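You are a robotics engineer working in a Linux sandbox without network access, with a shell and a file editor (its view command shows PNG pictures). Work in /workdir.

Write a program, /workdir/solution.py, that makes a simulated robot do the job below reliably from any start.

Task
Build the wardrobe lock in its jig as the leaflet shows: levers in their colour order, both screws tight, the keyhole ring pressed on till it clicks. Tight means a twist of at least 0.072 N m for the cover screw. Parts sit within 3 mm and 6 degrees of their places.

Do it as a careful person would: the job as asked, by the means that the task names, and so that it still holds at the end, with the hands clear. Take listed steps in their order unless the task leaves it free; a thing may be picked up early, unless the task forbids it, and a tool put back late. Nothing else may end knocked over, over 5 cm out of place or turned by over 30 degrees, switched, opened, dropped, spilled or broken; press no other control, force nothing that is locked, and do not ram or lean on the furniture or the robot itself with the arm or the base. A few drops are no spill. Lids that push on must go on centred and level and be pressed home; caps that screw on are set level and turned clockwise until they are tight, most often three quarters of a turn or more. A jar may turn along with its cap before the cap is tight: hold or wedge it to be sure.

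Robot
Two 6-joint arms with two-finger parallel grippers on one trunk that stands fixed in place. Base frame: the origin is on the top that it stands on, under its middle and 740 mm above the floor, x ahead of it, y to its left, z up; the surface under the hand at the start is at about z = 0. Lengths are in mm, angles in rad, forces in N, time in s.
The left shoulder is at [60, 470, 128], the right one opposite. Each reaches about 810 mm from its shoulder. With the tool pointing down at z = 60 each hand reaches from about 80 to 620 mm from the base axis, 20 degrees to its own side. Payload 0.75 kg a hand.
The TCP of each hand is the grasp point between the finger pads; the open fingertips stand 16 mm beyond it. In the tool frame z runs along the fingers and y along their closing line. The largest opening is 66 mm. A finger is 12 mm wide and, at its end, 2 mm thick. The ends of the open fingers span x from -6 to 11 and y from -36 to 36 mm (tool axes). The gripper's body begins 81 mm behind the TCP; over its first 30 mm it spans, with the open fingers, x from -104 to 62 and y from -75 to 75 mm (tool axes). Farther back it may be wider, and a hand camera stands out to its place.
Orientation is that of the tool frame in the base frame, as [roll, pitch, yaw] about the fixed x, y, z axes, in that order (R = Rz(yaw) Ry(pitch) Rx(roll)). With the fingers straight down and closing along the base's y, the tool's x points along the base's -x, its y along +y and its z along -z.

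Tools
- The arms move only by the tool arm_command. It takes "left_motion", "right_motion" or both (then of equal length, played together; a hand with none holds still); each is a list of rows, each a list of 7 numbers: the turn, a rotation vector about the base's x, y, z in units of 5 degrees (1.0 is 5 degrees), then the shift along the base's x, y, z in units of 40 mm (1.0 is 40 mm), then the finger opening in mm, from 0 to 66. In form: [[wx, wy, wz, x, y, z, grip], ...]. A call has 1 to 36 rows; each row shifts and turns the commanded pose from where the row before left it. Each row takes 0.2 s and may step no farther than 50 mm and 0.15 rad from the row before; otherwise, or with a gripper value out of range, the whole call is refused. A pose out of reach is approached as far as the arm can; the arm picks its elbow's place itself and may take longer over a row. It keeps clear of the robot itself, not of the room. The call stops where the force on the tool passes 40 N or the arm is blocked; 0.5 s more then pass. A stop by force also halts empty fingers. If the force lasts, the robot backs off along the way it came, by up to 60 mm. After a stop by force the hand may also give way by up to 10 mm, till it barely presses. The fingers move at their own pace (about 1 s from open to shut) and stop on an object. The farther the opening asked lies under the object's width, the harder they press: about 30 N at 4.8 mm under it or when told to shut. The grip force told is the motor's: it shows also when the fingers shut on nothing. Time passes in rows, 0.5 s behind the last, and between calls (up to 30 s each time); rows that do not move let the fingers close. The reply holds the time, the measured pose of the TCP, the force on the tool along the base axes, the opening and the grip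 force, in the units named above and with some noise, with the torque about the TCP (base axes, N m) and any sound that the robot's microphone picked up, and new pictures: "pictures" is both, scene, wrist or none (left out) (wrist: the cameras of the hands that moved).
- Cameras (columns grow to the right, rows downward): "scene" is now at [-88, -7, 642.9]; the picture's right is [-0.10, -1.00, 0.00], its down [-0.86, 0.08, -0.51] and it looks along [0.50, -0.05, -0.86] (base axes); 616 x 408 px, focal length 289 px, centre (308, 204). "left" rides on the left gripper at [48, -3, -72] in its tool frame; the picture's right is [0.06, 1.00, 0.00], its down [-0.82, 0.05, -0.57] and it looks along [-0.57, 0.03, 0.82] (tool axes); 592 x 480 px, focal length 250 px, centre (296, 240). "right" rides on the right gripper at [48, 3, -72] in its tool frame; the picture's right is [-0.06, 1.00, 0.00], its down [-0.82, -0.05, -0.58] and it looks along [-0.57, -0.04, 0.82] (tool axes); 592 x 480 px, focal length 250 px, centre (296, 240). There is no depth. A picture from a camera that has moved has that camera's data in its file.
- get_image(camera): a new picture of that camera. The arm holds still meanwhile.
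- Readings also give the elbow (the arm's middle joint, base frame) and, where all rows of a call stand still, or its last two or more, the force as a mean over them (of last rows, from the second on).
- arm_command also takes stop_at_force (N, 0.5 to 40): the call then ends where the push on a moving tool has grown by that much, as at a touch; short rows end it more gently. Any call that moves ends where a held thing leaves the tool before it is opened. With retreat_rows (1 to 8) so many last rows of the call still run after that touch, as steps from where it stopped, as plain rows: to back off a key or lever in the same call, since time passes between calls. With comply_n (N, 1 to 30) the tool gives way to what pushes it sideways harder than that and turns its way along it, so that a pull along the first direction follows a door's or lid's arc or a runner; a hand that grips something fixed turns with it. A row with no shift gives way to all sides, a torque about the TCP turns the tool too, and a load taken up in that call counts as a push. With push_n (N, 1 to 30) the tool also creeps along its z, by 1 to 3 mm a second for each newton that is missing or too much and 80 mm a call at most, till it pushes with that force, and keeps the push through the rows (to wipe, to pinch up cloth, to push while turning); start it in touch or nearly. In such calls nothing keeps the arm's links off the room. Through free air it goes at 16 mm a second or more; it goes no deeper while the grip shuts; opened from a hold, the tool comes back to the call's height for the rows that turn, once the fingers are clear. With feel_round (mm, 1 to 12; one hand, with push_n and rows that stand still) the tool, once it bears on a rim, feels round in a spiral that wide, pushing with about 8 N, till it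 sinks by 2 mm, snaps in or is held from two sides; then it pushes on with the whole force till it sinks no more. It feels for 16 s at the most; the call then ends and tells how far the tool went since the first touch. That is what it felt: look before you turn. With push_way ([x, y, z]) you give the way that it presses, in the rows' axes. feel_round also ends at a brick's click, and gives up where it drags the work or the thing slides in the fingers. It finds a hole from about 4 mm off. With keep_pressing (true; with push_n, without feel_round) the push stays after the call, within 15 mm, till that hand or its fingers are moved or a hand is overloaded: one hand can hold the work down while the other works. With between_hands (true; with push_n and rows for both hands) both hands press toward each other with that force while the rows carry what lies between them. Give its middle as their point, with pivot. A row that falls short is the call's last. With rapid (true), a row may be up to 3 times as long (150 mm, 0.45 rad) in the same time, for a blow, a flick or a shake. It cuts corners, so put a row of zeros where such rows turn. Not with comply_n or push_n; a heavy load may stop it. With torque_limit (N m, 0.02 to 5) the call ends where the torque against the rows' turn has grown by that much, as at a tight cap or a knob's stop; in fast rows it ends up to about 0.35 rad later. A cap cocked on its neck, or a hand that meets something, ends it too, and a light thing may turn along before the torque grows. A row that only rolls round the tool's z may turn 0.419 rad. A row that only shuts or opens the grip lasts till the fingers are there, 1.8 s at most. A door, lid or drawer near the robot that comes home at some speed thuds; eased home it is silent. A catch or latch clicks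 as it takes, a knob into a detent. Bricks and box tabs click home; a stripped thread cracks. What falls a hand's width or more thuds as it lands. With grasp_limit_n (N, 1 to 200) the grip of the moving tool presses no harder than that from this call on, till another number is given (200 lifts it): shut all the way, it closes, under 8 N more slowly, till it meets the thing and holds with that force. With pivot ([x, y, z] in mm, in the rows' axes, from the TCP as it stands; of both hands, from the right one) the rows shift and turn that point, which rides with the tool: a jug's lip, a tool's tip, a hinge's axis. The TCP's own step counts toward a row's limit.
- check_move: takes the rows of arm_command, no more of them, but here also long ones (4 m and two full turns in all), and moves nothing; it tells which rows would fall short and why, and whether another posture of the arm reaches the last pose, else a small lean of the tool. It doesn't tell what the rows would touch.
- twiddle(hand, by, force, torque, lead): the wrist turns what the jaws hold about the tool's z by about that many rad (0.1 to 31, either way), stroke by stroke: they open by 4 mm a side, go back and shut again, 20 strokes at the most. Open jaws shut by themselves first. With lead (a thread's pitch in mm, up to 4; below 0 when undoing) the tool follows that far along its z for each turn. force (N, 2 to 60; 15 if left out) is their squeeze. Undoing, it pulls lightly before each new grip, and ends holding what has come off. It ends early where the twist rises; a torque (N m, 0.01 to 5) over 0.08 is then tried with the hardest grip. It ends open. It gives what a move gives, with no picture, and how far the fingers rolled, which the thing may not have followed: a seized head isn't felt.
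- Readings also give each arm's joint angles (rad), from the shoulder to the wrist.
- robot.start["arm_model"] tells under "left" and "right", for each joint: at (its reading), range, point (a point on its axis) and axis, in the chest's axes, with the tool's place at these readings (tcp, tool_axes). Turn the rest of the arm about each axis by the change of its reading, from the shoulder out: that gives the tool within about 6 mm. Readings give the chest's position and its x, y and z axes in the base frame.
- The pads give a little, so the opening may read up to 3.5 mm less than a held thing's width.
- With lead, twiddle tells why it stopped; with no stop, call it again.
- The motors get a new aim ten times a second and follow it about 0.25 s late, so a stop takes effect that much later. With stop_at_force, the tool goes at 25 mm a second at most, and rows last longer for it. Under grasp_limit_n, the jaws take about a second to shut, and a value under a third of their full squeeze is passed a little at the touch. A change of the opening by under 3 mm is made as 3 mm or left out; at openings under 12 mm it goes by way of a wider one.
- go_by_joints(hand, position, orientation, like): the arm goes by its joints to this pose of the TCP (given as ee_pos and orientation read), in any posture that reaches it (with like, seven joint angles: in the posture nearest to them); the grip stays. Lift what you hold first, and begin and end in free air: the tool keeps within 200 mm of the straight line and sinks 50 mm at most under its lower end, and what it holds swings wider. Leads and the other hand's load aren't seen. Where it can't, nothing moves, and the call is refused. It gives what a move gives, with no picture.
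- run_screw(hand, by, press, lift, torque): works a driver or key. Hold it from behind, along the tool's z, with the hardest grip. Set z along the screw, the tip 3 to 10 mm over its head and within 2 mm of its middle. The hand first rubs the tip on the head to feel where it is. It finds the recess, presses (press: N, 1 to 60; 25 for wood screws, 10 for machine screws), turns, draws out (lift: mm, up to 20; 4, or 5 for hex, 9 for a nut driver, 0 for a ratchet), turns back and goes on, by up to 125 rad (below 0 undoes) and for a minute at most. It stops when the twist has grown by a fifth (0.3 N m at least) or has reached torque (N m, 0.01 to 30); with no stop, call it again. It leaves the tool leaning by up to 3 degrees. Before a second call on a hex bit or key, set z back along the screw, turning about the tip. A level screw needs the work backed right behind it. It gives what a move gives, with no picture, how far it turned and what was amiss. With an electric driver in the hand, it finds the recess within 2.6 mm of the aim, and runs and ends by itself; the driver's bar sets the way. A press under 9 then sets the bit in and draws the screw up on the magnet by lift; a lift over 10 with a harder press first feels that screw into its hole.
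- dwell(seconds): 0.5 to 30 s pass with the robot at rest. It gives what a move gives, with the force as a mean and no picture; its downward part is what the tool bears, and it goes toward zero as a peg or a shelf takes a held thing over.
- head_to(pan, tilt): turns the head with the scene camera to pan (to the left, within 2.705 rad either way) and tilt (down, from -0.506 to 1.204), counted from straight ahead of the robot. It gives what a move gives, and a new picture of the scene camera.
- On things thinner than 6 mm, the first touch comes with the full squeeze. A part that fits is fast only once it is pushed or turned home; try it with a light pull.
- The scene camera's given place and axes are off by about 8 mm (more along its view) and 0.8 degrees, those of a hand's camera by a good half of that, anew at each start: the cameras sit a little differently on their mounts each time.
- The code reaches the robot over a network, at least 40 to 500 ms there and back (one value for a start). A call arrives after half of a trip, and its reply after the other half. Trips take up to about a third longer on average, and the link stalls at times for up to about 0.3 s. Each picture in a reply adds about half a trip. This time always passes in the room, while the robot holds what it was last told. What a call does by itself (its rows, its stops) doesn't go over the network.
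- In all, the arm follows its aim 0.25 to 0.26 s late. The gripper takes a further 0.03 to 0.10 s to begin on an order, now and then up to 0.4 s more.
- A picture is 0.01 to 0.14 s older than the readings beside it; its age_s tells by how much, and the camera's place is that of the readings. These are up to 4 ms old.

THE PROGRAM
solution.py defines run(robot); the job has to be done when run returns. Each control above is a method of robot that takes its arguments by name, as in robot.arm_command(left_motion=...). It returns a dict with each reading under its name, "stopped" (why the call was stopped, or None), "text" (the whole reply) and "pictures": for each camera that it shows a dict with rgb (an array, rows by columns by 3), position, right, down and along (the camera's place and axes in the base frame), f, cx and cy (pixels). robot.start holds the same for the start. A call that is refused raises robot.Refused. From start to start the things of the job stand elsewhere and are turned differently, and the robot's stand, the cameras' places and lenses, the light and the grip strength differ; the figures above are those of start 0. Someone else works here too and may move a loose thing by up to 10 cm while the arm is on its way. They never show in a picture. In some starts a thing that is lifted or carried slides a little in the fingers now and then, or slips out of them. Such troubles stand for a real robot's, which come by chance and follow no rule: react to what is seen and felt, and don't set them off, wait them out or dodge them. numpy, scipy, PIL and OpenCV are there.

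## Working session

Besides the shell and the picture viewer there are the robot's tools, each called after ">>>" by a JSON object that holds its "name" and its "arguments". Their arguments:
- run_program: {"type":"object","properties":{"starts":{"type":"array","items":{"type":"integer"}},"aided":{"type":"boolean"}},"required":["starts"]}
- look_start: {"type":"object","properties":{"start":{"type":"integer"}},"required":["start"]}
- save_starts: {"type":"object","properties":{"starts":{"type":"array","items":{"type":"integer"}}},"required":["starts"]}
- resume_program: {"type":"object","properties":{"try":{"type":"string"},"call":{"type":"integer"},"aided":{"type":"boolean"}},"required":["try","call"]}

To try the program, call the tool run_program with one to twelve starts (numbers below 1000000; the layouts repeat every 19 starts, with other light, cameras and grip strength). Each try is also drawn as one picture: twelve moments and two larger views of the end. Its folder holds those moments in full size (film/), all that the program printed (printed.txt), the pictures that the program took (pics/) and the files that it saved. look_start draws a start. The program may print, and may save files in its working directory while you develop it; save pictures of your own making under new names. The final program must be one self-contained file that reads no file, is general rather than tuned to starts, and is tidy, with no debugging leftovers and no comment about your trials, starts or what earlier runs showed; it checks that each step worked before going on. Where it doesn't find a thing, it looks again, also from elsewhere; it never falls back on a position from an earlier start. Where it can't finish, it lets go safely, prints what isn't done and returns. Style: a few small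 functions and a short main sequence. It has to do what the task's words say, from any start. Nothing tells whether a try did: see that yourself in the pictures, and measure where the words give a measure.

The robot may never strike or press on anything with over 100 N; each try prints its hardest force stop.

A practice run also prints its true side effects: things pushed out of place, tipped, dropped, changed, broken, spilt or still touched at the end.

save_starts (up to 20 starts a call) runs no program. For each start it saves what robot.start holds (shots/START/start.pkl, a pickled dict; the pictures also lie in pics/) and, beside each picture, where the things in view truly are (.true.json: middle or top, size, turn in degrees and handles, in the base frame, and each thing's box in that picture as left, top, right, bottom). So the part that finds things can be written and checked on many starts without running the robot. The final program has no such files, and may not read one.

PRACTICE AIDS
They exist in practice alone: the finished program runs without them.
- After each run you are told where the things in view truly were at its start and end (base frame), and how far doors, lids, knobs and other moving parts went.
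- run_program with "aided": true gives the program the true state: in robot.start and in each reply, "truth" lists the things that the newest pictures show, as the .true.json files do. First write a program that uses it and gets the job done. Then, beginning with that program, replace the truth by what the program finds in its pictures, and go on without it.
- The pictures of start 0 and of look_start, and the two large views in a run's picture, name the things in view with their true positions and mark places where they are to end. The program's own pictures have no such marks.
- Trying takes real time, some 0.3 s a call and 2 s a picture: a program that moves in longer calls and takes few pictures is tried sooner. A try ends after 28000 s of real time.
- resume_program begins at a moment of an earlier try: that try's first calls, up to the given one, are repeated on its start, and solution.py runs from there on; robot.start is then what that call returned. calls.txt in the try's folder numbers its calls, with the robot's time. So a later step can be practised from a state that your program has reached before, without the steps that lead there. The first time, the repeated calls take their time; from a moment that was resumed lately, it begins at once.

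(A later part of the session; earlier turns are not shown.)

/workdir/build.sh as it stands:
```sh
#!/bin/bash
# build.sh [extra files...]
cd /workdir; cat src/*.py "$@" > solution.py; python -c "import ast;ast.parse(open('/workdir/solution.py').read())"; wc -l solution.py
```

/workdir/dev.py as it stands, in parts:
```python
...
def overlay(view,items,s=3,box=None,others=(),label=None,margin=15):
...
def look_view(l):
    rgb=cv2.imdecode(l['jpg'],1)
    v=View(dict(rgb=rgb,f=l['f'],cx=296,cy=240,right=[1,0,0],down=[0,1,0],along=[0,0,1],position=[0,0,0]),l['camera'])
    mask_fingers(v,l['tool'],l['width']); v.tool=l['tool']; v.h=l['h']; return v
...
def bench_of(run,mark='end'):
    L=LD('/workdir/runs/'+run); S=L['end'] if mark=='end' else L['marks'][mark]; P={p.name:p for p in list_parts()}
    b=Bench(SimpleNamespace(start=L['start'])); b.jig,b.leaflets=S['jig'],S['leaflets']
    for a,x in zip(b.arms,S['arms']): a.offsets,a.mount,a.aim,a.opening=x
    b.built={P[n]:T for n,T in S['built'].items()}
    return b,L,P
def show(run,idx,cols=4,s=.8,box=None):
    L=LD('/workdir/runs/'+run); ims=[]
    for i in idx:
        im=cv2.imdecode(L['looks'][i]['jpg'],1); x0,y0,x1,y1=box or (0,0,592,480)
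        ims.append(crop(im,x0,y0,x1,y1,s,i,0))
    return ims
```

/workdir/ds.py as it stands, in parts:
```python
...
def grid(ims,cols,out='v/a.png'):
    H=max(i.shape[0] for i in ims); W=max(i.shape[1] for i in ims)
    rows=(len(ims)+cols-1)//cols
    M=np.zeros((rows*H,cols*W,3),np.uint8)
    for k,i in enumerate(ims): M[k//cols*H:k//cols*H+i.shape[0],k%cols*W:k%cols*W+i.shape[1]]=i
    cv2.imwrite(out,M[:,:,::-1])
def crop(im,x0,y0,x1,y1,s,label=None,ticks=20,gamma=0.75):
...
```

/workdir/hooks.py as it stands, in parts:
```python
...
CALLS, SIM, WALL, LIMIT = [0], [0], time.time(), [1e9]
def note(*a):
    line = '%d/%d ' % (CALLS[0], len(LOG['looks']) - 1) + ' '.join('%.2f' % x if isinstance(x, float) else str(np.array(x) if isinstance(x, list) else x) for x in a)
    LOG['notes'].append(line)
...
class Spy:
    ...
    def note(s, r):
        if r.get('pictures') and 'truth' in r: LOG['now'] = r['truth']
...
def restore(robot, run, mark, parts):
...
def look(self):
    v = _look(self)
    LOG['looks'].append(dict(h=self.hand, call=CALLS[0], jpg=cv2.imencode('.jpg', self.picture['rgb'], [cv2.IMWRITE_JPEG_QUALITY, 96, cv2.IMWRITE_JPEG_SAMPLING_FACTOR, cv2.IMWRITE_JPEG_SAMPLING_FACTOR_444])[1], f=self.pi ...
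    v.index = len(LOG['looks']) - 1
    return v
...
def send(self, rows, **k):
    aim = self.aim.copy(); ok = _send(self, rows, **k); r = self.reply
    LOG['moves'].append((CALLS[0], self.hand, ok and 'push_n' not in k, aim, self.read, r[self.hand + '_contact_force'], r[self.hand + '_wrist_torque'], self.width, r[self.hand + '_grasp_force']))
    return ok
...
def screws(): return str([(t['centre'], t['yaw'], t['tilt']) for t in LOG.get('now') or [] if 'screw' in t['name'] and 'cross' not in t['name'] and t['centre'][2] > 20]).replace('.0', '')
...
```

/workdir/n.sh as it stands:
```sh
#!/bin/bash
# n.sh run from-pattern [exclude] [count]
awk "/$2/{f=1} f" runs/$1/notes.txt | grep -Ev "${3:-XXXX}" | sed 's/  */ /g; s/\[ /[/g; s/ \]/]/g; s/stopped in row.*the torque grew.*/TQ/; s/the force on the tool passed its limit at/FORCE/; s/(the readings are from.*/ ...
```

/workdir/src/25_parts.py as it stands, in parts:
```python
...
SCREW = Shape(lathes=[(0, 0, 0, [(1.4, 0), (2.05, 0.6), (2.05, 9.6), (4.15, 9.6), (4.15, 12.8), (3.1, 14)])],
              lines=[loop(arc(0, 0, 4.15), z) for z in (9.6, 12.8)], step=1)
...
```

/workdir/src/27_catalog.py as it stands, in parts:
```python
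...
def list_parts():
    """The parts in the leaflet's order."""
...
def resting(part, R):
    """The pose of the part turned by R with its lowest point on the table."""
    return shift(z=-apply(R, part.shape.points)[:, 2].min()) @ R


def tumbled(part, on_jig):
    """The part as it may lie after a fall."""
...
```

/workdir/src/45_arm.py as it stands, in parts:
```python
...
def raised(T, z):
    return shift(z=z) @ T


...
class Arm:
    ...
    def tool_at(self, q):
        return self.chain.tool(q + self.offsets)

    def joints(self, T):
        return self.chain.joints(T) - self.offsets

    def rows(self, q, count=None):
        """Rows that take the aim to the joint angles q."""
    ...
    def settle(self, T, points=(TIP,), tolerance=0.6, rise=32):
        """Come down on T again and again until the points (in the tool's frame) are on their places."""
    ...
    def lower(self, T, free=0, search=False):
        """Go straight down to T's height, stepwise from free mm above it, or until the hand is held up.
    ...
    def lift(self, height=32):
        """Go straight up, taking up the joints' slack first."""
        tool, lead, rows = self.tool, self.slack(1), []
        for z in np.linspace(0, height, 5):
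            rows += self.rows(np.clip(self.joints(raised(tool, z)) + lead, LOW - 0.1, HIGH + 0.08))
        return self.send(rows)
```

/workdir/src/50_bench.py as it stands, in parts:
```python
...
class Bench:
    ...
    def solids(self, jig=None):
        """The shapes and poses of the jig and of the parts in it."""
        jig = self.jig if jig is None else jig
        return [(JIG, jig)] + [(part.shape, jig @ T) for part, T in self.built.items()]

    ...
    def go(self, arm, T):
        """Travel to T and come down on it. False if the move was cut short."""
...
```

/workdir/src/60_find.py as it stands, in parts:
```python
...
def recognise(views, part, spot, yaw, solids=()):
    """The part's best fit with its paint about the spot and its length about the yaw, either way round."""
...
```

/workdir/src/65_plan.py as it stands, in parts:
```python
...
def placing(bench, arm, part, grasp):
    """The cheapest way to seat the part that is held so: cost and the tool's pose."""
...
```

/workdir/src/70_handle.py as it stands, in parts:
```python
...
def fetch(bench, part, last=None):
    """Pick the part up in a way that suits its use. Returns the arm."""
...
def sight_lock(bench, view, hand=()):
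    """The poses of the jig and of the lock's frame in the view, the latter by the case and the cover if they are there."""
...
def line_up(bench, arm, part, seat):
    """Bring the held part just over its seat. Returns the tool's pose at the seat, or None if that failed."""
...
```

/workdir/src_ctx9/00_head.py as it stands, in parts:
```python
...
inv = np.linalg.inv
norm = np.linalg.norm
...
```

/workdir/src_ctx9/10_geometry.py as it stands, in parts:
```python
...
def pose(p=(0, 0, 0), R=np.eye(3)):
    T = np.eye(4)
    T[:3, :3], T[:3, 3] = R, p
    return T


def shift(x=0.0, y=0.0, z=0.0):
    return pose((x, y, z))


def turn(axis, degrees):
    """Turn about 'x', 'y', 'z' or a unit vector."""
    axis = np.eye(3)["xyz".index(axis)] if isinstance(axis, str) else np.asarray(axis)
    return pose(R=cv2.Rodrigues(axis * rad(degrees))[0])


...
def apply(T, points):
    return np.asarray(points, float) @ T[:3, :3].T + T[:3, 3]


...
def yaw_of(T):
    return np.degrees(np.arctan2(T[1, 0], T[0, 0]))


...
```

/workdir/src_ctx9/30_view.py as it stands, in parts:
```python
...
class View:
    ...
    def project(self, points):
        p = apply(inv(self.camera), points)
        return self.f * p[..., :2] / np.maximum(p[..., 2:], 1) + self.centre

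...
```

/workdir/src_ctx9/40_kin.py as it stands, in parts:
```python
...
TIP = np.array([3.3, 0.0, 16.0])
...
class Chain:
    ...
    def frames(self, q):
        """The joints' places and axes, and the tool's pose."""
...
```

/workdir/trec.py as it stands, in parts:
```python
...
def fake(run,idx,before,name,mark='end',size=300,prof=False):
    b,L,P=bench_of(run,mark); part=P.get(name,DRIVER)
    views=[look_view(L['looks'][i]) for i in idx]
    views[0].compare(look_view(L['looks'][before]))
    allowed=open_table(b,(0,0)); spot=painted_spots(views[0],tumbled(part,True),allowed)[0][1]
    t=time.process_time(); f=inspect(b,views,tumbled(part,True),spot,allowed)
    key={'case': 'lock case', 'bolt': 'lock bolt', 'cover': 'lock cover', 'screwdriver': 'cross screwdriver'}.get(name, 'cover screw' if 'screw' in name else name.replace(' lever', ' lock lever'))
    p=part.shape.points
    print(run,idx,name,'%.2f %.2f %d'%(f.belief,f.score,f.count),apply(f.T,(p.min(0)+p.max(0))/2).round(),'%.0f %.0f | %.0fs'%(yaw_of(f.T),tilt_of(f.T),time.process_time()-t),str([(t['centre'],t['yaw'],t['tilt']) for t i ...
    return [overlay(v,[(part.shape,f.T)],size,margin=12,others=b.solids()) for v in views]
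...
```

```bash
cd /workdir && ./n.sh 055_start10 "done second" "settle|again|change" 34; echo; ./n.sh 055_start13 "done second" "settle|again|change" 22; python - <<'E'
from dev import *
grid(show('055_start17',[50,51,53,60],s=1.15,box=(150,0,450,260))+show('055_start10',[118,119,120,121],s=1.15,box=(150,0,450,260))+show('055_start13',[191,192,193,194],s=1.15,box=(150,0,450,260)),4)
E
```

```text
518/118 ==== done second screw wall 1048 cpu 102 sim 1143
526/119 down [14.6 7.5 7.3 5.7 -1.1]
529/119 spun 8.00 [4. -0.3 1.3] -156.47 -0.00
533/119 spun 8.00 [3.5 -0.6 1.4] -156.83 0.00
537/119 spun 8.00 [4.2 -0.6 1.2] -156.43 0.01
541/119 spun 8.00 [4. -1.1 2.] -157.17 0.06
547/119 down [12.9 2.9 -0.5]
550/119 spun 2.50 [4.2 -1.3 4.4] -156.47 0.03
554/119 spun 2.50 [3.8 -1.3 3.] -156.98 -0.05
558/119 spun 7.80 [3.2 -1.1 3.] -156.78 -0.04
562/119 spun 2.70 [4.3 -1.7 4.1] -156.61 -0.03
567/120 seated 0.53 off 2.58 askew 0.10 False [([289, 59, 42], -116, 180), ([288, -22, 42], 76, 0)]
569/121 seated 0.47 off 2.34 askew 0.25 False [([289, 59, 42], -116, 180), ([288, -22, 42], 76, 0)]
573/123 refit first screw 0.48 [0.1 -1.6 -8.3] [([289, 59, 42], -116, 180), ([288, -22, 42], 76, 0)]
573/123 plan left 0.00 -0.00 [0. 0. 10.3]
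575/124 hover 0.39 62 [0.1 -0.4 -0.1]
579/126 refit first screw 0.56 [0.2 -1.4 -13.3] [([289, 59, 42], -116, 180), ([288, -22, 42], 76, 0)]
579/126 plan left 1.65 -0.00 [-0. 0. 10.3]
581/127 hover 0.68 15 [5.9 0.9 -0.]
586/127 down [18.3 3.4 3.3 3. 3.]
588/127 grip 3.00 0.00 [-2.6 -1.3 -4.3]
594/129 refit first screw 0.46 [2.4 -1.1 -16.8] [([286, 58, 42], -140, 180), ([288, -22, 42], 76, 0)]
594/129 plan left 3.35 -0.00 [0. 0. 10.3]
596/130 hover 0.00 0 [0. 0. 0.]
600/132 refit first screw 0.39 [1. -5. -18.3] [([286, 58, 42], -140, 180), ([288, -22, 42], 76, 0)]
604/133 inspect first screw True 0.54 tilt 179.17 [0.7 -1.5 -13.2] [([286, 58, 42], -140, 180), ([288, -22, 42], 76, 0)]
609/135 inspect first screw True 0.59 tilt 40.25 [33.6 -21.3 -12.9] [([286, 58, 42], -140, 180), ([288, -22, 42], 76, 0)]
609/135 plan left 2.86 40.00 [1.6 -0. 9.6]
611/136 hover 0.69 17 [-2.3 1.7 -0.]
616/136 down [19.6 5.2 5.2 5.2 5.3]
616/136 blocked [-0.4 0.3 -5.3]
621/138 refit first screw 0.49 [34.3 -21. -13.9] [([286, 58, 42], -140, 180), ([288, -22, 42], 75, 0)]
621/138 plan left 3.85 -40.00 [1.6 -0. 9.6]
623/139 hover 0.62 10 [-3.8 -0.7 0.]

718/191 ==== done second screw wall 1389 cpu 171 sim 1873
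724/192 down [14.7 1.3 -0.2]
727/192 spun 7.70 [1.2 -1.1 1.4] -156.72 -0.00
731/192 spun 13.10 [1.2 -0.4 0.8] -156.54 -0.04
735/192 spun 0.00 [1.2 -0.5 1.1] -156.54 -0.07
739/192 spun 0.00 [1.7 -0.8 0.9] -156.43 -0.03
745/192 down [13.2 2.6 0.]
748/192 spun 0.00 [1. 0.3 0.2] -156.69 0.01
752/192 spun 0.00 [1.3 0.5 0.4] -157.25 0.01
756/192 spun 0.00 [0.9 -0.1 0.5] -157.29 -0.01
760/192 spun 0.00 [1. -1.1 0.9] -156.98 -0.04
765/193 seated 0.35 off 2.06 askew 0.11 False [([191, 107, 19], -33, 180), ([185, -24, 38], 172, 65)]
767/194 seated 0.33 off 2.09 askew 0.16 False [([191, 107, 19], -33, 180), ([185, -24, 38], 172, 65)]
771/196 refit first screw 0.24 [1.2 -38.1 19.] [([191, 107, 19], -33, 180), ([185, -24, 38], 172, 65)]
780/199 inspect first screw True 0.56 tilt 177.22 [11. 0.7 0.4] [([191, 107, 19], -33, 180), ([185, -24, 38], 172, 65)]
780/199 plan right 9.70 132.00 [-1.3 1.3 13.2]
783/200 hover 0.61 78 [-1. -2. 0.2]
788/200 down [17.9 8.2 7.9 7.9 7.6]
788/200 blocked [-8.2 2. -2.6]
793/202 refit first screw 0.61 [12.2 0.7 1.5] [([191, 107, 19], -33, 180), ([185, -24, 38], 172, 65)]
793/202 plan left 8.88 132.00 [-1.8 -0.5 13.2]
796/203 hover 0.47 78 [-4.9 0.8 0.]
```

View /workdir/v/a.png

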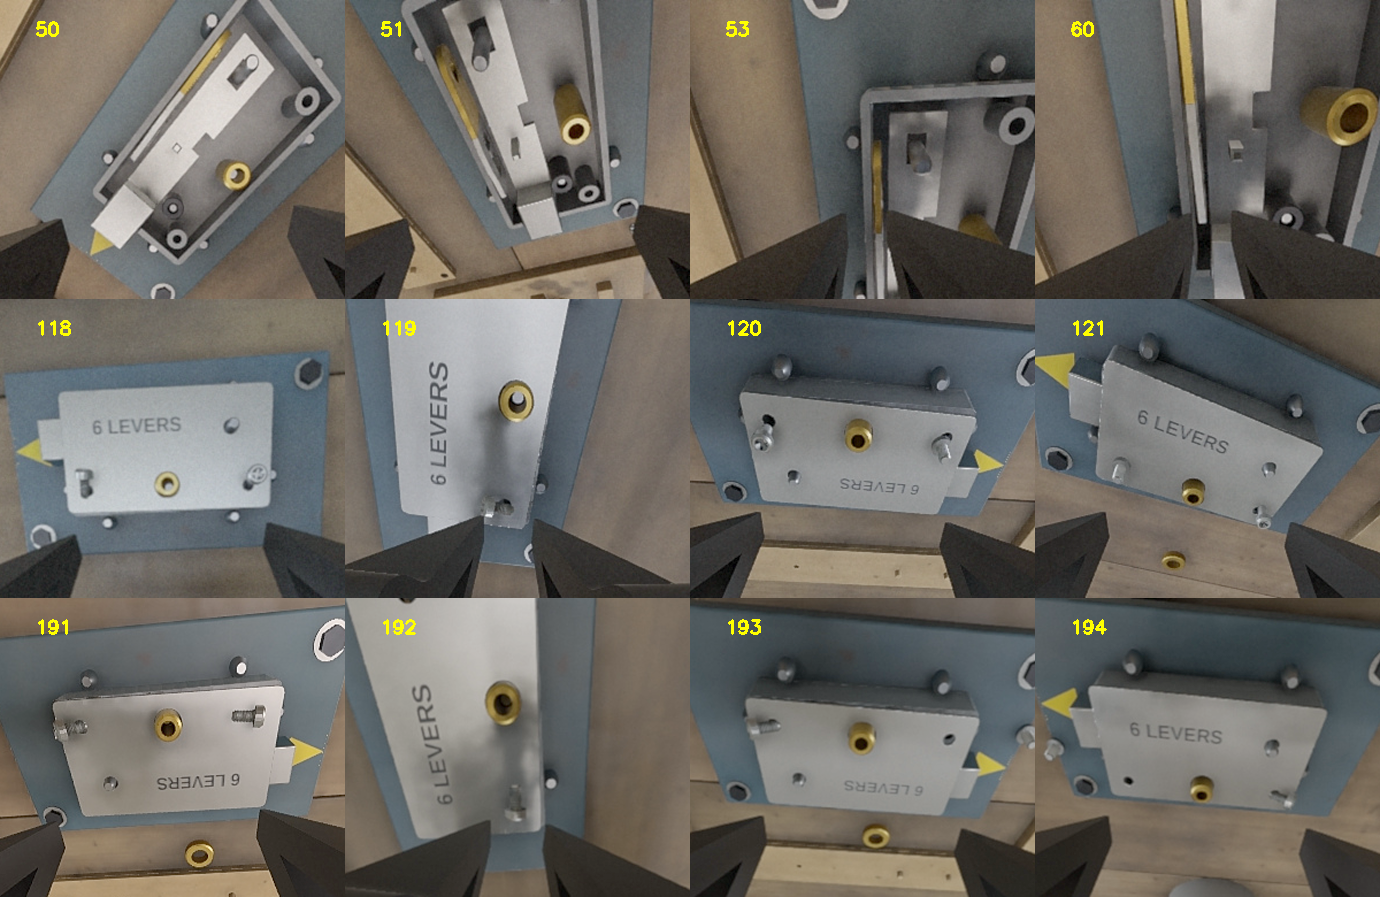

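```bash
cd /workdir && F="s/\[(\[/(/; s/\])\]/)/"; ./n.sh 055_start10 "DROP first" "settle|again|change" 3; ./n.sh 055_start10 "DROP second" "settle|again|change| miss" 200 | awk '/done second/{exit}1' | cut -c1-150; echo; ./n.sh 055_start13 "cover secured" "settle|again|change| miss| held" 200 | awk '/done second/{exit}1' | cut -c1-130
```

```text
344/83 #### DROP first screw [-3. -0.3] 47.00
349/84 seated 0.61 off 4.49 askew 0.12 False [([281, 61, 42], -121, 0)]
351/85 seated 0.70 off 2.12 askew 0.12 False [([281, 61, 42], -121, 0), ([368, 106, 4], -79, 75)]
385/93 #### DROP second screw [28.2 34.1] 76.15
393/95 refit second screw 0.25 [-0.8 -1.8 36.7] [([281, 61, 42], -121, 0), ([314, 16, 42], 126, 0)]
397/96 inspect second screw True 0.56 tilt 1.51 [-0.5 -3.2 0.1] [([281, 61, 42], -121, 0), ([314, 16, 42], 126, 0)]
397/96 plan left 0.03 -0.00 [0. 0. 10.3]
399/97 hover 0.59 61 [0. 0.6 -0.1]
401/97 down [18.3 0.4]
403/97 grip 0.43 8.00 [0.3 0.7 2.4]
406/98 held 0.66 27 [0. 0. -0. 0. -0. 0.] [([281, 61, 42], -121, 0), ([285, -20, 53], 111, 4)]
408/99 held 0.64 27 [0. 0. -0. 0. -0. 0.] [([281, 61, 42], -121, 0), ([292, -22, 51], 111, 5)]
414/99 down [13.1 6.2 4.2 4.2 3.7 3.3 2.8]
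416/100 held 0.56 27 [-1.1 -0.1 -0. -0. -0. -0.] [([281, 61, 42], -121, 0), ([295, -24, 57], 117, 12)]
418/101 held 0.58 32 [0. -0.2 -0. 0. -0. 0.] [([281, 61, 42], -121, 0), ([285, -20, 51], 117, 13)]
425/101 down [13.5 7.6 4.8 4.3 3.8 3. 2.3 -0.7]
430/102 seated 0.49 off 2.83 askew 0.17 False [([291, 63, 38], -88, 65), ([286, -23, 38], 141, 64)]
432/103 seated 0.50 off 3.44 askew 0.14 False [([291, 63, 38], -88, 65), ([286, -23, 38], 141, 64)]
437/105 refit second screw 0.52 [1.5 -6.8 -2.7] [([291, 63, 38], -88, 65), ([286, -23, 38], 141, 64)]
437/105 plan right 0.00 -0.00 [0. 0. 10.3]
439/106 hover 0.57 60 [0.1 1.3 0.]
443/106 down [17.8 1.8 -1.]
445/106 grip -0.98 3.00 [-1.1 -0.3 -3.]
451/108 refit second screw 0.22 [5.7 -18.2 -10.2] [([290, 63, 39], -95, 76), ([285, -20, 39], 63, 76)]
455/109 inspect second screw True 0.62 tilt 75.63 [0. -3.1 -1.] [([290, 63, 39], -95, 76), ([285, -20, 39], 63, 76)]
455/109 plan right 0.54 40.00 [1.6 -0. 9.6]
458/110 hover 0.57 61 [-2. 2.2 0.1]
465/110 down [17.8 1.9 1.3 1.3 1.2 1.2]
467/110 grip 1.21 8.00 [-1.1 0.5 -1.]
470/111 held 0.75 24 [0.1 -0.1 -0. -0. 0. -0.] [([290, 62, 39], -95, 76), ([283, -21, 57], 73, 3)]
474/112 held 0.75 24 [0. -0.1 -0.1 -0. 0. -0.] [([290, 62, 39], -95, 76), ([293, -22, 52], 72, 3)]
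480/112 down [12.8 5.8 3.6 2.6 2.5 2.6 2.5]
482/113 held 0.72 24 [0. -0. -0.1 -0. 0. -0.] [([290, 62, 39], -95, 75), ([294, -23, 48], 73, 3)]
484/114 held 0.72 24 [-0. 0. -0.1 0. 0. -0.] [([290, 62, 39], -95, 75), ([285, -21, 51], 73, 3)]
493/114 down [13.5 7.1 4.7 4.6 4.5 4.3 4.2 4. 2.9 1.9]
495/115 held 0.62 24 [-0.1 -0. -0. -0. -0. -0.] [([290, 62, 39], -95, 76), ([288, -22, 51], 75, 1)]
500/116 held 0.61 23 [0. -0. 0.1 -0. -0. -0.] [([290, 62, 39], -95, 76), ([287, -22, 53], 75, 0)]
506/117 held 0.60 22 [0.1 -0.2 0.1 -0. -0. -0.] [([290, 62, 39], -95, 76), ([286, -21, 55], 75, 1)]
513/117 down [15.1 5.4 3.2 2. 2. 2. 1.1 0.6]
518/118 seated 0.72 off 2.25 askew 0.25 False [([289, 62, 39], -95, 75), ([288, -21, 42], 76, 0)]

373/100 ==== done cover secured wall 675 cpu 109 sim 996
400/111 inspect first screw False 0.69 tilt 74.88 [12.6 1.1 -1.9] 
400/111 plan right 14.33 65.00 [2.1 -0.9 10.4]
401/111 !! arm_command None ["right hand out of reach, : row 20 (row 20: the arm would meet the robot's body; short by 5.0 mm and 
402/112 hover 0.72 76 [0.4 0.2 -0.]
407/112 down [17.2 3.4 3.4 3.3 3.4]
409/112 grip 3.39 7.70 [1.2 0. -3.8]
410/112 relay 0.92 [105.5 -114.5 1.5] 75.00
414/112 !! arm_command stopped in row 1 (right hand): FORCE 41 N 
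421/114 refit first screw 0.69 [13.7 0.2 -1.8] [([83, -115, 4], 146, 76)]
421/114 plan right 0.68 40.00 [1.5 -0.5 9.6]
423/115 hover 0.65 64 [1.7 0.9 -0.1]
429/115 down [17.4 2.5 1.2 1.2 1.5 1.5]
431/115 grip 1.45 7.70 [-1.5 -1.2 -1.]
435/115 #### DROP first screw [-51.2 5.] 73.78
443/117 refit first screw 0.30 [15.5 -3.9 70.6] [([267, 72, 4], 6, 75), ([126, 74, 4], -5, 75)]
450/120 inspect first screw True 0.41 tilt 41.69 [-23. -88.9 24.3] [([267, 72, 4], 6, 75), ([126, 74, 4], -5, 75)]
454/122 inspect first screw True 0.52 tilt 69.14 [12.1 2.3 -0.7] [([267, 72, 4], 6, 75), ([126, 74, 4], -5, 75)]
454/122 plan left 3.49 40.00 [1.6 0. 9.6]
456/123 hover 0.63 35 [-0.6 0.8 -0.]
464/123 down [18.1 5.5 5. 4.6 4.3 4.3]
466/123 grip 4.29 7.40 [-4.9 -3.3 -2.6]
479/125 down [13.2 5.6 3.5 1.5 1.5 1.4 1.4]
489/127 down [15.9 5.8 4.7 4.4 4.2 0.6]
494/128 seated 0.47 off 0.75 askew 0.06 False [([186, 64, 38], -158, 64), ([126, 74, 4], -5, 75)]
496/129 seated 0.49 off 0.35 askew 0.27 False [([186, 64, 38], -158, 64), ([126, 74, 4], -5, 75)]
500/131 refit first screw 0.59 [13.8 4.1 -1.6] [([186, 64, 38], -158, 64), ([126, 74, 4], -5, 75)]
500/131 plan left 0.00 -0.00 [0. 0. 10.3]
502/132 hover 0.54 62 [-0.9 0.8 -0.1]
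505/132 down [17.7 2.3 -0.6]
507/132 grip -0.60 2.60 [0.5 2.1 -2.7]
513/134 refit first screw 0.56 [14.9 3.8 -2.1] [([186, 63, 38], -65, 64), ([126, 74, 4], -5, 75)]
513/134 plan left 0.02 -0.00 [0. 0. 10.3]
515/135 hover 0.52 60 [-0.3 -0.3 -0.1]
518/135 down [19.1 1.6 -0.1]
520/135 grip -0.14 8.00 [-0.9 1.7 0.]
529/137 down [12.3 6.2 3.8 0.6]
544/140 down [16.5 6.2 3.4 2.1 1.2 0.9 0.6]
549/141 seated 0.55 off 1.14 askew 0.05 False [([184, 56, 38], -13, 78), ([126, 74, 4], -5, 75)]
549/141 ==== done first screw wall 1015 cpu 138 sim 1403
554/143 inspect second screw False 0.33 tilt 75.09 [-62.7 -56.4 9.2] 
558/145 inspect second screw False 0.33 tilt 75.03 [87.1 39.8 -34.6] 
582/155 inspect second screw False 0.39 tilt 74.89 [250.3 -10.6 14.2] 
587/157 inspect second screw False 0.39 tilt 74.93 [260.9 -350.9 2.9] 
592/159 inspect second screw False 0.36 tilt 75.05 [64.1 156.1 0.5] 
623/172 inspect second screw False 0.64 tilt 74.88 [11.7 -1.4 0.8] 
623/172 plan left 0.74 40.00 [1.6 -0. 9.6]
625/173 hover 0.58 65 [-2.1 2. 0.2]
628/173 down [19.3 0.9 -0.3]
630/173 grip -0.28 7.40 [0.2 1.4 0.3]
634/173 #### DROP second screw [-55.2 -41.1] 73.22
642/175 refit second screw 0.19 [13.4 1.5 67.2] [([184, 56, 38], -13, 78), ([127, -59, 7], 169, 0)]
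645/176 inspect second screw True 0.73 tilt 1.64 [12.8 1.2 -0.3] [([127, -59, 7], 169, 0)]
645/176 plan left 0.01 -0.00 [0. 0. 10.3]
648/177 hover 0.63 63 [1.7 -3. 0.]
651/177 down [18.4 1.5 0.1]
653/177 grip 0.14 7.70 [-0.4 1.1 1.1]
666/179 down [13.1 5. 2.3 1.8 1.6 1.4 1.3]
678/181 down [15.7 5.9 4.3 3.9 3.9 3.4 2.6 -0.1]
683/182 seated 0.40 off 2.27 askew 0.03 False [([186, 58, 38], -12, 81), ([186, -23, 38], -174, 64)]
685/183 seated 0.55 off 1.15 askew 0.40 False [([186, 58, 38], -12, 81), ([186, -23, 38], -174, 64)]
690/185 refit second screw 0.64 [14.1 -3.4 -7.2] [([186, 58, 38], -12, 81), ([186, -23, 38], -174, 64)]
690/185 plan right 0.51 -0.00 [0. 0. 10.3]
692/186 hover 0.56 45 [0.1 2.7 -0.]
695/186 down [18. 2.1 0.4]
697/186 grip 0.42 8.00 [-0.2 -0.5 -0.4]
706/188 down [12.7 6.1 4.1 1.4 -0.5]
713/190 down [18.4 5.4 3.5 0.7]
718/191 seated 0.58 off 1.63 askew 0.12 False [([186, 57, 38], -11, 81), ([186, -24, 38], 171, 64)]
```

```bash
cd /workdir && cat > mv.py <<'E'
from dev import *
def mv(run,c0,c1):
    b,L,P=bench_of(run); A={a.hand:a for a in b.arms}; f=lambda v:' '.join('%.1f'%x for x in v)
    for m in L['moves']:
        if c0<=m[0]<=c1:
            a=A[m[1]]; r=apply(inv(b.jig)@a.tool_at(m[4]),TIP)
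            print(m[0], f(r),'| lead',f(apply(inv(b.jig)@a.tool_at(m[3]),TIP)-r),'| F',f(m[5]), '| w',m[7])
if __name__=='__main__': mv(sys.argv[1],int(sys.argv[2]),int(sys.argv[3]))
E
python mv.py 055_start13 474 492; echo; python mv.py 055_start13 702 716; for r in runs/04[4-8]*; do awk -v f=$(basename $r) '/done cover|resume/{on=1} /done second/{on=0} on&&/ down/{sub(/.*down/,""); d=d $0} on&&/grip/{d=""} on&&/seated/{print f, d, $3,$NF; d=""}' $r/notes.txt; done | sed 's/  */ /g; s/\[ /[/g; s/ \]/]/g' | cut -c1-230 | head -12
```

```text
474 -35.7 -15.6 37.1 | lead -0.1 -0.1 0.3 | F 0.3 -4.3 4.4 | w 7.4
475 -35.7 -15.7 34.9 | lead -0.0 0.0 0.0 | F 0.1 -4.9 4.0 | w 7.4
476 -35.6 -15.5 32.9 | lead -0.2 -0.2 -0.5 | F 0.3 -11.3 9.1 | w 7.4
477 -35.6 -15.5 32.9 | lead -0.2 -0.2 -2.1 | F -0.8 -13.2 11.6 | w 7.4
478 -35.7 -15.3 32.9 | lead -0.1 -0.3 -4.0 | F -0.7 -17.0 15.4 | w 7.4
479 -35.5 -15.1 32.9 | lead -0.3 -0.5 -6.0 | F -0.9 -17.6 18.0 | w 7.4
480 -37.0 -14.3 41.4 | lead 5.1 0.6 23.1 | F 0.0 1.9 -8.2 | w 7.4
482 -35.8 -20.8 44.8 | lead 0.4 -0.8 -0.8 | F -0.4 -4.6 4.8 | w 7.4
483 -35.3 -21.7 44.3 | lead -0.1 0.1 -0.3 | F -0.6 -3.2 5.2 | w 7.4
485 -35.1 -21.6 34.1 | lead -0.2 -0.1 0.3 | F -0.5 -5.5 3.9 | w 7.4
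486 -35.1 -21.6 33.0 | lead -0.2 -0.1 -1.1 | F 0.0 -6.2 7.5 | w 7.4
487 -35.7 -20.8 32.8 | lead 0.4 -0.9 -3.4 | F -0.1 -17.1 15.5 | w 7.4
488 -36.0 -20.4 32.6 | lead 0.7 -1.3 -5.2 | F -0.8 -15.3 16.1 | w 7.4
489 -38.8 -18.7 29.1 | lead 3.5 -3.0 -3.7 | F -0.8 18.1 7.9 | w 7.4
490 -38.9 -18.7 29.0 | lead 3.3 -2.2 8.2 | F 2.7 -14.0 3.2 | w 7.4
491 -38.5 -19.9 28.7 | lead 2.9 -1.0 8.5 | F 1.0 -3.7 0.6 | w 12.5
492 -39.4 -19.7 67.3 | lead 4.3 -0.6 23.4 | F 0.1 2.0 -7.0 | w 12.5

703 41.8 -11.1 35.9 | lead 0.2 -0.1 -0.1 | F -0.1 2.6 4.6 | w 8.0
704 41.0 -10.9 33.9 | lead 1.0 -0.3 -0.6 | F 0.1 2.8 5.3 | w 8.0
705 41.6 -11.2 31.2 | lead 0.4 -0.0 -0.4 | F 1.1 3.4 5.6 | w 8.0
706 41.1 -11.0 29.3 | lead 0.8 -0.2 -0.1 | F 0.4 1.8 5.0 | w 8.0
707 42.0 -10.1 39.9 | lead -5.5 0.7 22.9 | F -0.9 -1.0 -7.1 | w 8.0
709 41.9 -18.0 43.3 | lead 0.0 0.1 -0.8 | F 0.8 3.2 5.1 | w 8.0
711 41.9 -18.2 30.3 | lead -0.1 0.3 0.6 | F 1.4 1.9 4.8 | w 8.0
712 41.9 -18.0 28.4 | lead 0.0 0.1 -0.0 | F 1.8 3.1 5.7 | w 8.0
713 41.8 -17.9 25.6 | lead 0.1 -0.0 0.3 | F 1.7 2.6 4.4 | w 8.0
714 42.8 -18.3 26.0 | lead -3.8 1.2 8.8 | F -2.8 -7.6 -1.8 | w 8.0
715 42.4 -17.8 25.6 | lead -3.4 0.8 9.1 | F -1.0 -2.2 0.1 | w 12.8
716 42.4 -17.6 65.5 | lead -3.7 0.6 23.6 | F -0.9 -0.6 -7.4 | w 12.8
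047_start3 [14. 5.2 3.7 3.5 3.4 3.3] [13.8 6.4 3.3 0.8 0.6] 0.65 0)]
047_start3 [13.1 6.1 4.3 4.2 4.2 4.1] [12.9 6.5 3.3 1.2 -0.5] 0.61 0)]awk: fatal: cannot open file `runs/048_start0/notes.txt' for reading: No such file or directory
awk: fatal: cannot open file `runs/048_start1/notes.txt' for reading: No such file or directory
awk: fatal: cannot open file `runs/048_start18/notes.txt' for reading: No such file or directory
awk: fatal: cannot open file `runs/048_start3/notes.txt' for reading: No such file or directory
awk: fatal: cannot open file `runs/048_start4/notes.txt' for reading: No such file or directory
awk: fatal: cannot open file `runs/048_start7/notes.txt' for reading: No such file or directory
```

```bash
cd /workdir && export OMP_NUM_THREADS=1 OPENBLAS_NUM_THREADS=1; cat > tsc.py <<'E'
from dev import *
def one(a):
    run,idx,name=a
    b,L,P=bench_of(run); part=P[name]; b.built={p:T for p,T in b.built.items() if 'screw' not in p.name and 'ring' not in p.name}
    views=[look_view(L['looks'][i]) for i in idx]
    for v in views: v.camera=b.jig@inv(sight_lock(b,v)[0])@v.camera
    spot=apply(b.jig@part.seat,(0,0,8)); out=[]; fits=[]
    for t in (0,40,64,77,180):
        f=recognise(views,replace(tumbled(part,True),rests=[resting(part,turn('y',t))],levels=(30,35)),spot,0,b.solids()); fits.append(f)
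        out.append('%d:%.2f/%.2f'%(t,f.belief,f.score))
    f=max(fits,key=lambda f:f.belief*f.merit)
    tr=min([t for t in L['looks'][idx[0]]['truth'] if t['name']=='cover screw'],key=lambda t:norm(t['centre']-spot))
    print(run[-2:],idx,*out,apply(f.T,(0,0,7)).round(),'true',tr['centre'],tr['tilt'])
    u,v=views[0].project(spot).astype(int); u1,v1=views[1].project(spot).astype(int)
    return [crop(views[0].rgb,u-24,v-24,u+24,v+24,4,None,0),overlay(views[0],[(SCREW,f.T)],4,(u-24,v-24,u+24,v+24)),crop(views[1].rgb,u1-24,v1-24,u1+24,v1+24,4,None,0),overlay(views[1],[(SCREW,f.T)],4,(u1-24,v1-24,u1+24,v1+24))]
from multiprocessing import Pool
C=[('055_start10',[104,105],'second screw'),('055_start10',[122,123],'first screw'),('055_start10',[84,85],'first screw'),('055_start10',[120,121],'second screw'),('055_start13',[130,131],'first screw'),('055_start13',[133,134],'first screw'),('055_start13',[184,185],'second screw'),('055_start13',[182,183],'first screw')]
with Pool(2) as p: grid(sum(p.map(one,C,1),[]),8)
E
python tsc.py
```

```text
10 [104, 105] 0:0.53/0.53 40:0.58/0.58 64:0.58/0.58 77:0.53/0.53 180:0.48/0.48 [286. -26.  37.] true [286.0, -23.0, 38.0] 64
10 [84, 85] 0:0.56/0.56 40:0.56/0.56 64:0.52/0.52 77:0.56/0.56 180:0.52/0.52 [277.  63.  42.] true [281.0, 61.0, 42.0] 0
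13 [130, 131] 0:0.58/0.58 40:0.70/0.70 64:0.71/0.71 77:0.70/0.70 180:0.62/0.62 [199.  64.  38.] true [186.0, 64.0, 38.0] 64
13 [184, 185] 0:0.62/0.62 40:0.66/0.66 64:0.64/0.64 77:0.61/0.61 180:0.62/0.62 [199. -23.  38.] true [186.0, -23.0, 38.0] 64
10 [122, 123] 0:0.47/0.47 40:0.50/0.50 64:0.32/0.46 77:0.51/0.51 180:0.56/0.56 [289.  57.  41.] true [289.0, 59.0, 42.0] 180
10 [120, 121] 0:0.63/0.63 40:0.52/0.52 64:0.56/0.56 77:0.51/0.51 180:0.57/0.57 [287. -24.  42.] true [288.0, -22.0, 42.0] 0
13 [133, 134] 0:0.60/0.60 40:0.55/0.55 64:0.66/0.66 77:0.56/0.56 180:0.53/0.53 [199.  64.  38.] true [186.0, 63.0, 38.0] 64
13 [182, 183] 0:0.55/0.55 40:0.47/0.47 64:0.68/0.68 77:0.66/0.66 180:0.48/0.48 [199.  59.  38.] true [186.0, 58.0, 38.0] 81
```

View /workdir/v/a.png

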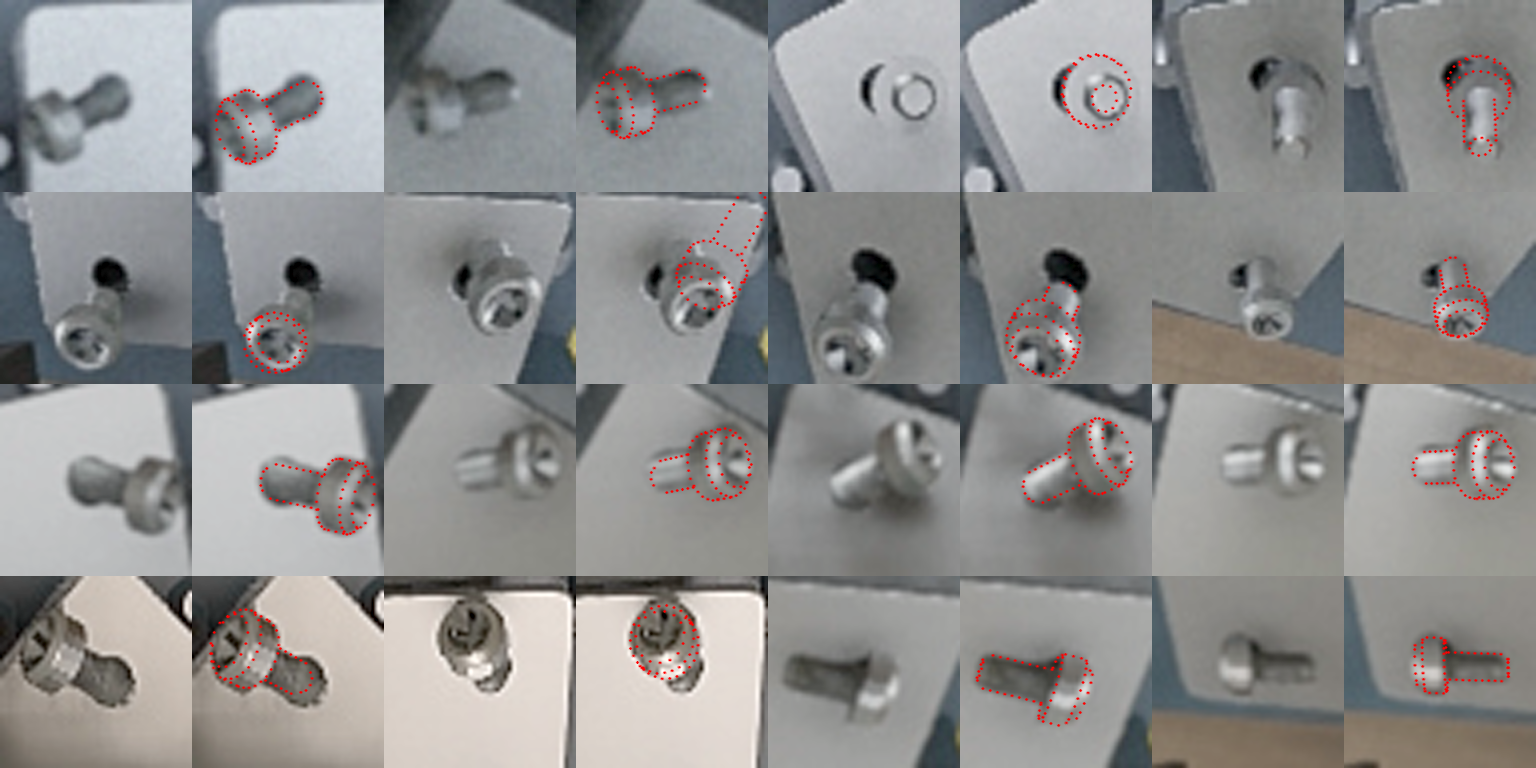

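```bash
cd /workdir && cat > exp.py <<'E'


def _run(robot):
    parts = list_parts(); screw = parts[11]; LIMIT[0] = 900
    bench = restore(robot, '055_start10', 'cover secured', parts)
    arm = fetch(bench, screw)
    tool = placing(bench, arm, screw, inv(arm.held))[1]
    seat = screw.seat @ turn("z", yaw_of(inv(bench.jig) @ tool @ arm.held))
    bench.go(arm, raised(tool, 18))
    goal = line_up(bench, arm, screw, shift(y=7) @ seat)
    top = goal[2, 3] + arm.lower(goal, 6); arm.lift(15)
    goal = line_up(bench, arm, screw, seat); goal[2, 3] = top
    keys = apply(arm.held, screw.keys); Y = goal[:3, 1]; X = np.cross(Y, (0, 0, -1))
    note('X', X, 'Y', Y)
    def at(): d = (apply(arm.tool, keys) - apply(goal, keys))[0]; return np.array([d @ X, d @ Y, d[2]])
    def probe(x, y, sweep):
        T = pose(x * X + y * Y) @ goal
        arm.settle(raised(T, 7), keys, tolerance=0.4, rise=20)
        arm.send(arm.rows(arm.joints(raised(arm.tool, -at()[2] - 2)), 4)); out = [at()]
        if sweep and at()[2] > -1.2:
            places, axes, tool = arm.chain.frames(arm.read + arm.offsets)
            way = np.r_[0, 0, 0, np.linalg.lstsq(np.cross(axes, apply(tool, keys) - places)[3:5].T, Y)[0], 0]; start = arm.aim
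            for s, n in ((3, 3), (-3, 5), (5, 6), (-5, 7), (0, 3)):
                arm.send(arm.rows(start + s * way, n)); out.append(at())
                if at()[2] < -1.2: break
        if at()[2] < -1.2:
            arm.send(arm.rows(arm.joints(raised(arm.tool, -3.5)), 3)); out.append(at())
        arm.lift(12)
        if sweep: arm.look()
        note('PROBE', x, y, *out, screws() * sweep)
    for x, y in [(0., 0.), (.7, 0.), (-.7, 0.), (1.4, 0.), (-1.4, 0.), (0., .7), (0., -.7), (0., 1.4), (0., -1.4)]: probe(x, y, False)
    for x, y in [(0., 2.), (0., -2.), (.8, 1.5), (-.8, -1.5), (1.6, 1.5), (-1.6, 1.5), (2.4, 0.), (-2.4, 0.), (0., 0.)]: probe(x, y, True)
E
./build.sh hooks.py exp.py
```

```text
1981 solution.py
```

>>> {"name": "resume_program", "arguments": {"try": "055_start10", "call": 305, "aided": true}}

```text
start 10: the program ran to its end; ended at 1044 s after 163 calls; force stops 0; side effects: lk screw0 is still touched; picture: runs/056_start10/film.png
truly, at the start (base frame, mm): lock case middle [198.0, 108.0, 15.0], turned 48.0 degrees; lock bolt middle [363.0, -189.0, 31.0], turned -90.0 degrees; key barrel middle [478.0, 18.0, 14.0], turned 48.0 degrees; red lock lever middle [403.0, 315.0, 23.0], turned -96.0 degrees; white lock lever middle [282.0, 208.0, 23.0], turned -90.0 degrees; blue lock lever middle [350.0, 311.0, 23.0], turned -90.0 degrees; purple lock lever middle [402.0, 208.0, 23.0], turned -90.0 degrees; green lock lever middle [279.0, 298.0, 23.0], turned -91.0 degrees; black lock lever middle [342.0, 217.0, 23.0], turned -88.0 degrees; lock cover middle [438.0, -190.0, 23.0], turned -90.0 degrees; cover screw middle [230.0, 237.0, 4.0], turned -126.0 degrees; cover screw middle [368.0, 106.0, 4.0], turned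 -79.0 degrees; keyhole ring middle [178.0, 7.0, 4.0], turned -106.0 degrees; lock leaflet middle [632.0, 20.0, 133.0], turned -90.0 degrees; new spring middle [293.0, 560.0, 20.0], turned -90.0 degrees; cross screwdriver middle [468.0, -328.0, 15.0], turned -6.0 degrees
truly, at the end (base frame, mm): lock case middle [304.0, 20.0, 27.0], turned -90.0 degrees; lock bolt middle [314.0, 30.0, 24.0], turned -90.0 degrees; white lock lever middle [282.0, 208.0, 23.0], turned -90.0 degrees; purple lock lever middle [402.0, 208.0, 23.0], turned -90.0 degrees; black lock lever middle [342.0, 217.0, 23.0], turned -88.0 degrees; lock cover middle [304.0, 19.0, 34.0], turned -90.0 degrees; cover screw middle [286.0, 65.0, 42.0], turned -105.0 degrees; cover screw middle [368.0, 106.0, 4.0], turned -79.0 degrees; keyhole ring middle [178.0, 7.0, 4.0], turned -106.0 degrees; cross screwdriver middle [468.0, -328.0, 15.0], turned -6.0 degrees; lock leaflet middle [632.0, 20.0, 133.0], turned -90.0 degrees
~~~~~~~~~~~~~~~~~~~^^^^^^^^^^^^^^^^^^^^^^^^^^^^^^^^^^^^^^^^^^^^^^^^^^^^^^^^^^^^^^
  File "solution.py", line 1908, in call
    r = getattr(s._r, name)(**k); CALLS[0] += 1; s.note(r); assert time.time() - WALL < LIMIT[0], 'dev time limit'; SIM[0] = r.get('time_s', SIM[0])
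                                                                   ^^^^^^^^^^^^^^^^^^^^^^^^^^^^^
AssertionError: dev time limit

cpu 15 looks 36 calls 163
```

```bash
cd /workdir; ./n.sh 056_start10 "." "settle" 40
```

```text
4/12 inspect first screw False 0.30 tilt 74.75 [16.2 -78.6 -1.1] 
9/14 inspect first screw False 0.25 tilt 74.97 [-84. -171.9 -0.9] 
38/26 inspect first screw False 0.64 tilt 74.85 [1.5 -1.6 0.5] 
38/26 plan left 3.61 45.00 [1.7 -0.4 9.7]
40/27 hover 0.68 66 [-0.4 0.3 -0.]
45/27 down [19.2 1.9 1.9 1.9 2.]
47/27 grip 1.98 7.80 [-2.6 1. -1.4]
50/28 held 0.69 22 [0. 0. 0. -0. -0. -0.] [([285, 62, 52], -108, 3), ([368, 106, 4], -79, 75)]
50/28 miss [-7.8 1. 14.3]
53/29 held 0.65 23 [-0.1 0.1 -0. 0. -0. -0.] [([292, 61, 50], -107, 3), ([368, 106, 4], -79, 75)]
53/29 miss [-0.3 -0. 12.4]
58/29 down [12.4 6.4 3.9 3.8 3.8 3.7]
60/30 held 0.68 22 [0.1 -0. 0. -0. -0. -0.] [([292, 63, 50], -106, 3), ([368, 106, 4], -79, 75)]
60/30 miss [6.2 1.9 11.7]
64/31 held 0.66 22 [0.1 -0. 0. -0. 0. 0.] [([285, 61, 50], -107, 3), ([368, 106, 4], -79, 75)]
64/31 miss [-0.7 -0.1 12.1]
64/31 X [0.7 0.7 0.] Y [0.7 -0.7 -0.]
70/31 PROBE 0.00 0.00 [-0.2 -0. -0.2] 
73/31 PROBE 0.70 0.00 [0.4 -0.6 0.2] 
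81/31 PROBE -0.70 0.00 [-0.7 0.1 -2.] [-1. 0.1 -4.7] 
86/31 PROBE 1.40 0.00 [1.5 -0.6 0.5] 
90/31 PROBE -1.40 0.00 [-1.1 -0.1 0.3] 
96/31 PROBE 0.00 0.70 [-0. 0.1 0.6] 
103/31 PROBE 0.00 -0.70 [-0.2 -1.2 0.7] 
108/31 PROBE 0.00 1.40 [0.8 1. 0.7] 
112/31 PROBE 0.00 -1.40 [-0. -1.2 0.7] 
125/32 PROBE 0.00 2.00 [-0.7 2.6 0.7] [0.1 3.2 0.6] [0.4 3. 0.6] [0.4 4.9 0.7] [1. 1.5 0.6] [1.1 1.1 0.6] [([287, 61, 50], -102, 2)]
134/33 PROBE 0.00 -2.00 [0. -2.2 0.5] [-0.8 0.9 -1.5] [-0.8 0.1 -4.7] [([286, 62, 43], -104, 1)]
146/34 PROBE 0.80 1.50 [0.6 1.2 0.5] [1. 3.7 0.5] [1.5 3.2 0.4] [2. 5.7 0.2] [2.8 1.1 0.1] [2.9 0.4 0.1] [([288, 64, 47], -105, 1)]
152/35 PROBE -0.80 -1.50 [-0.8 -1.9 0.] [-0.9 0.4 -2.5] [-0.6 0.3 -4.7] [([286, 61, 45], -105, 1)]
```

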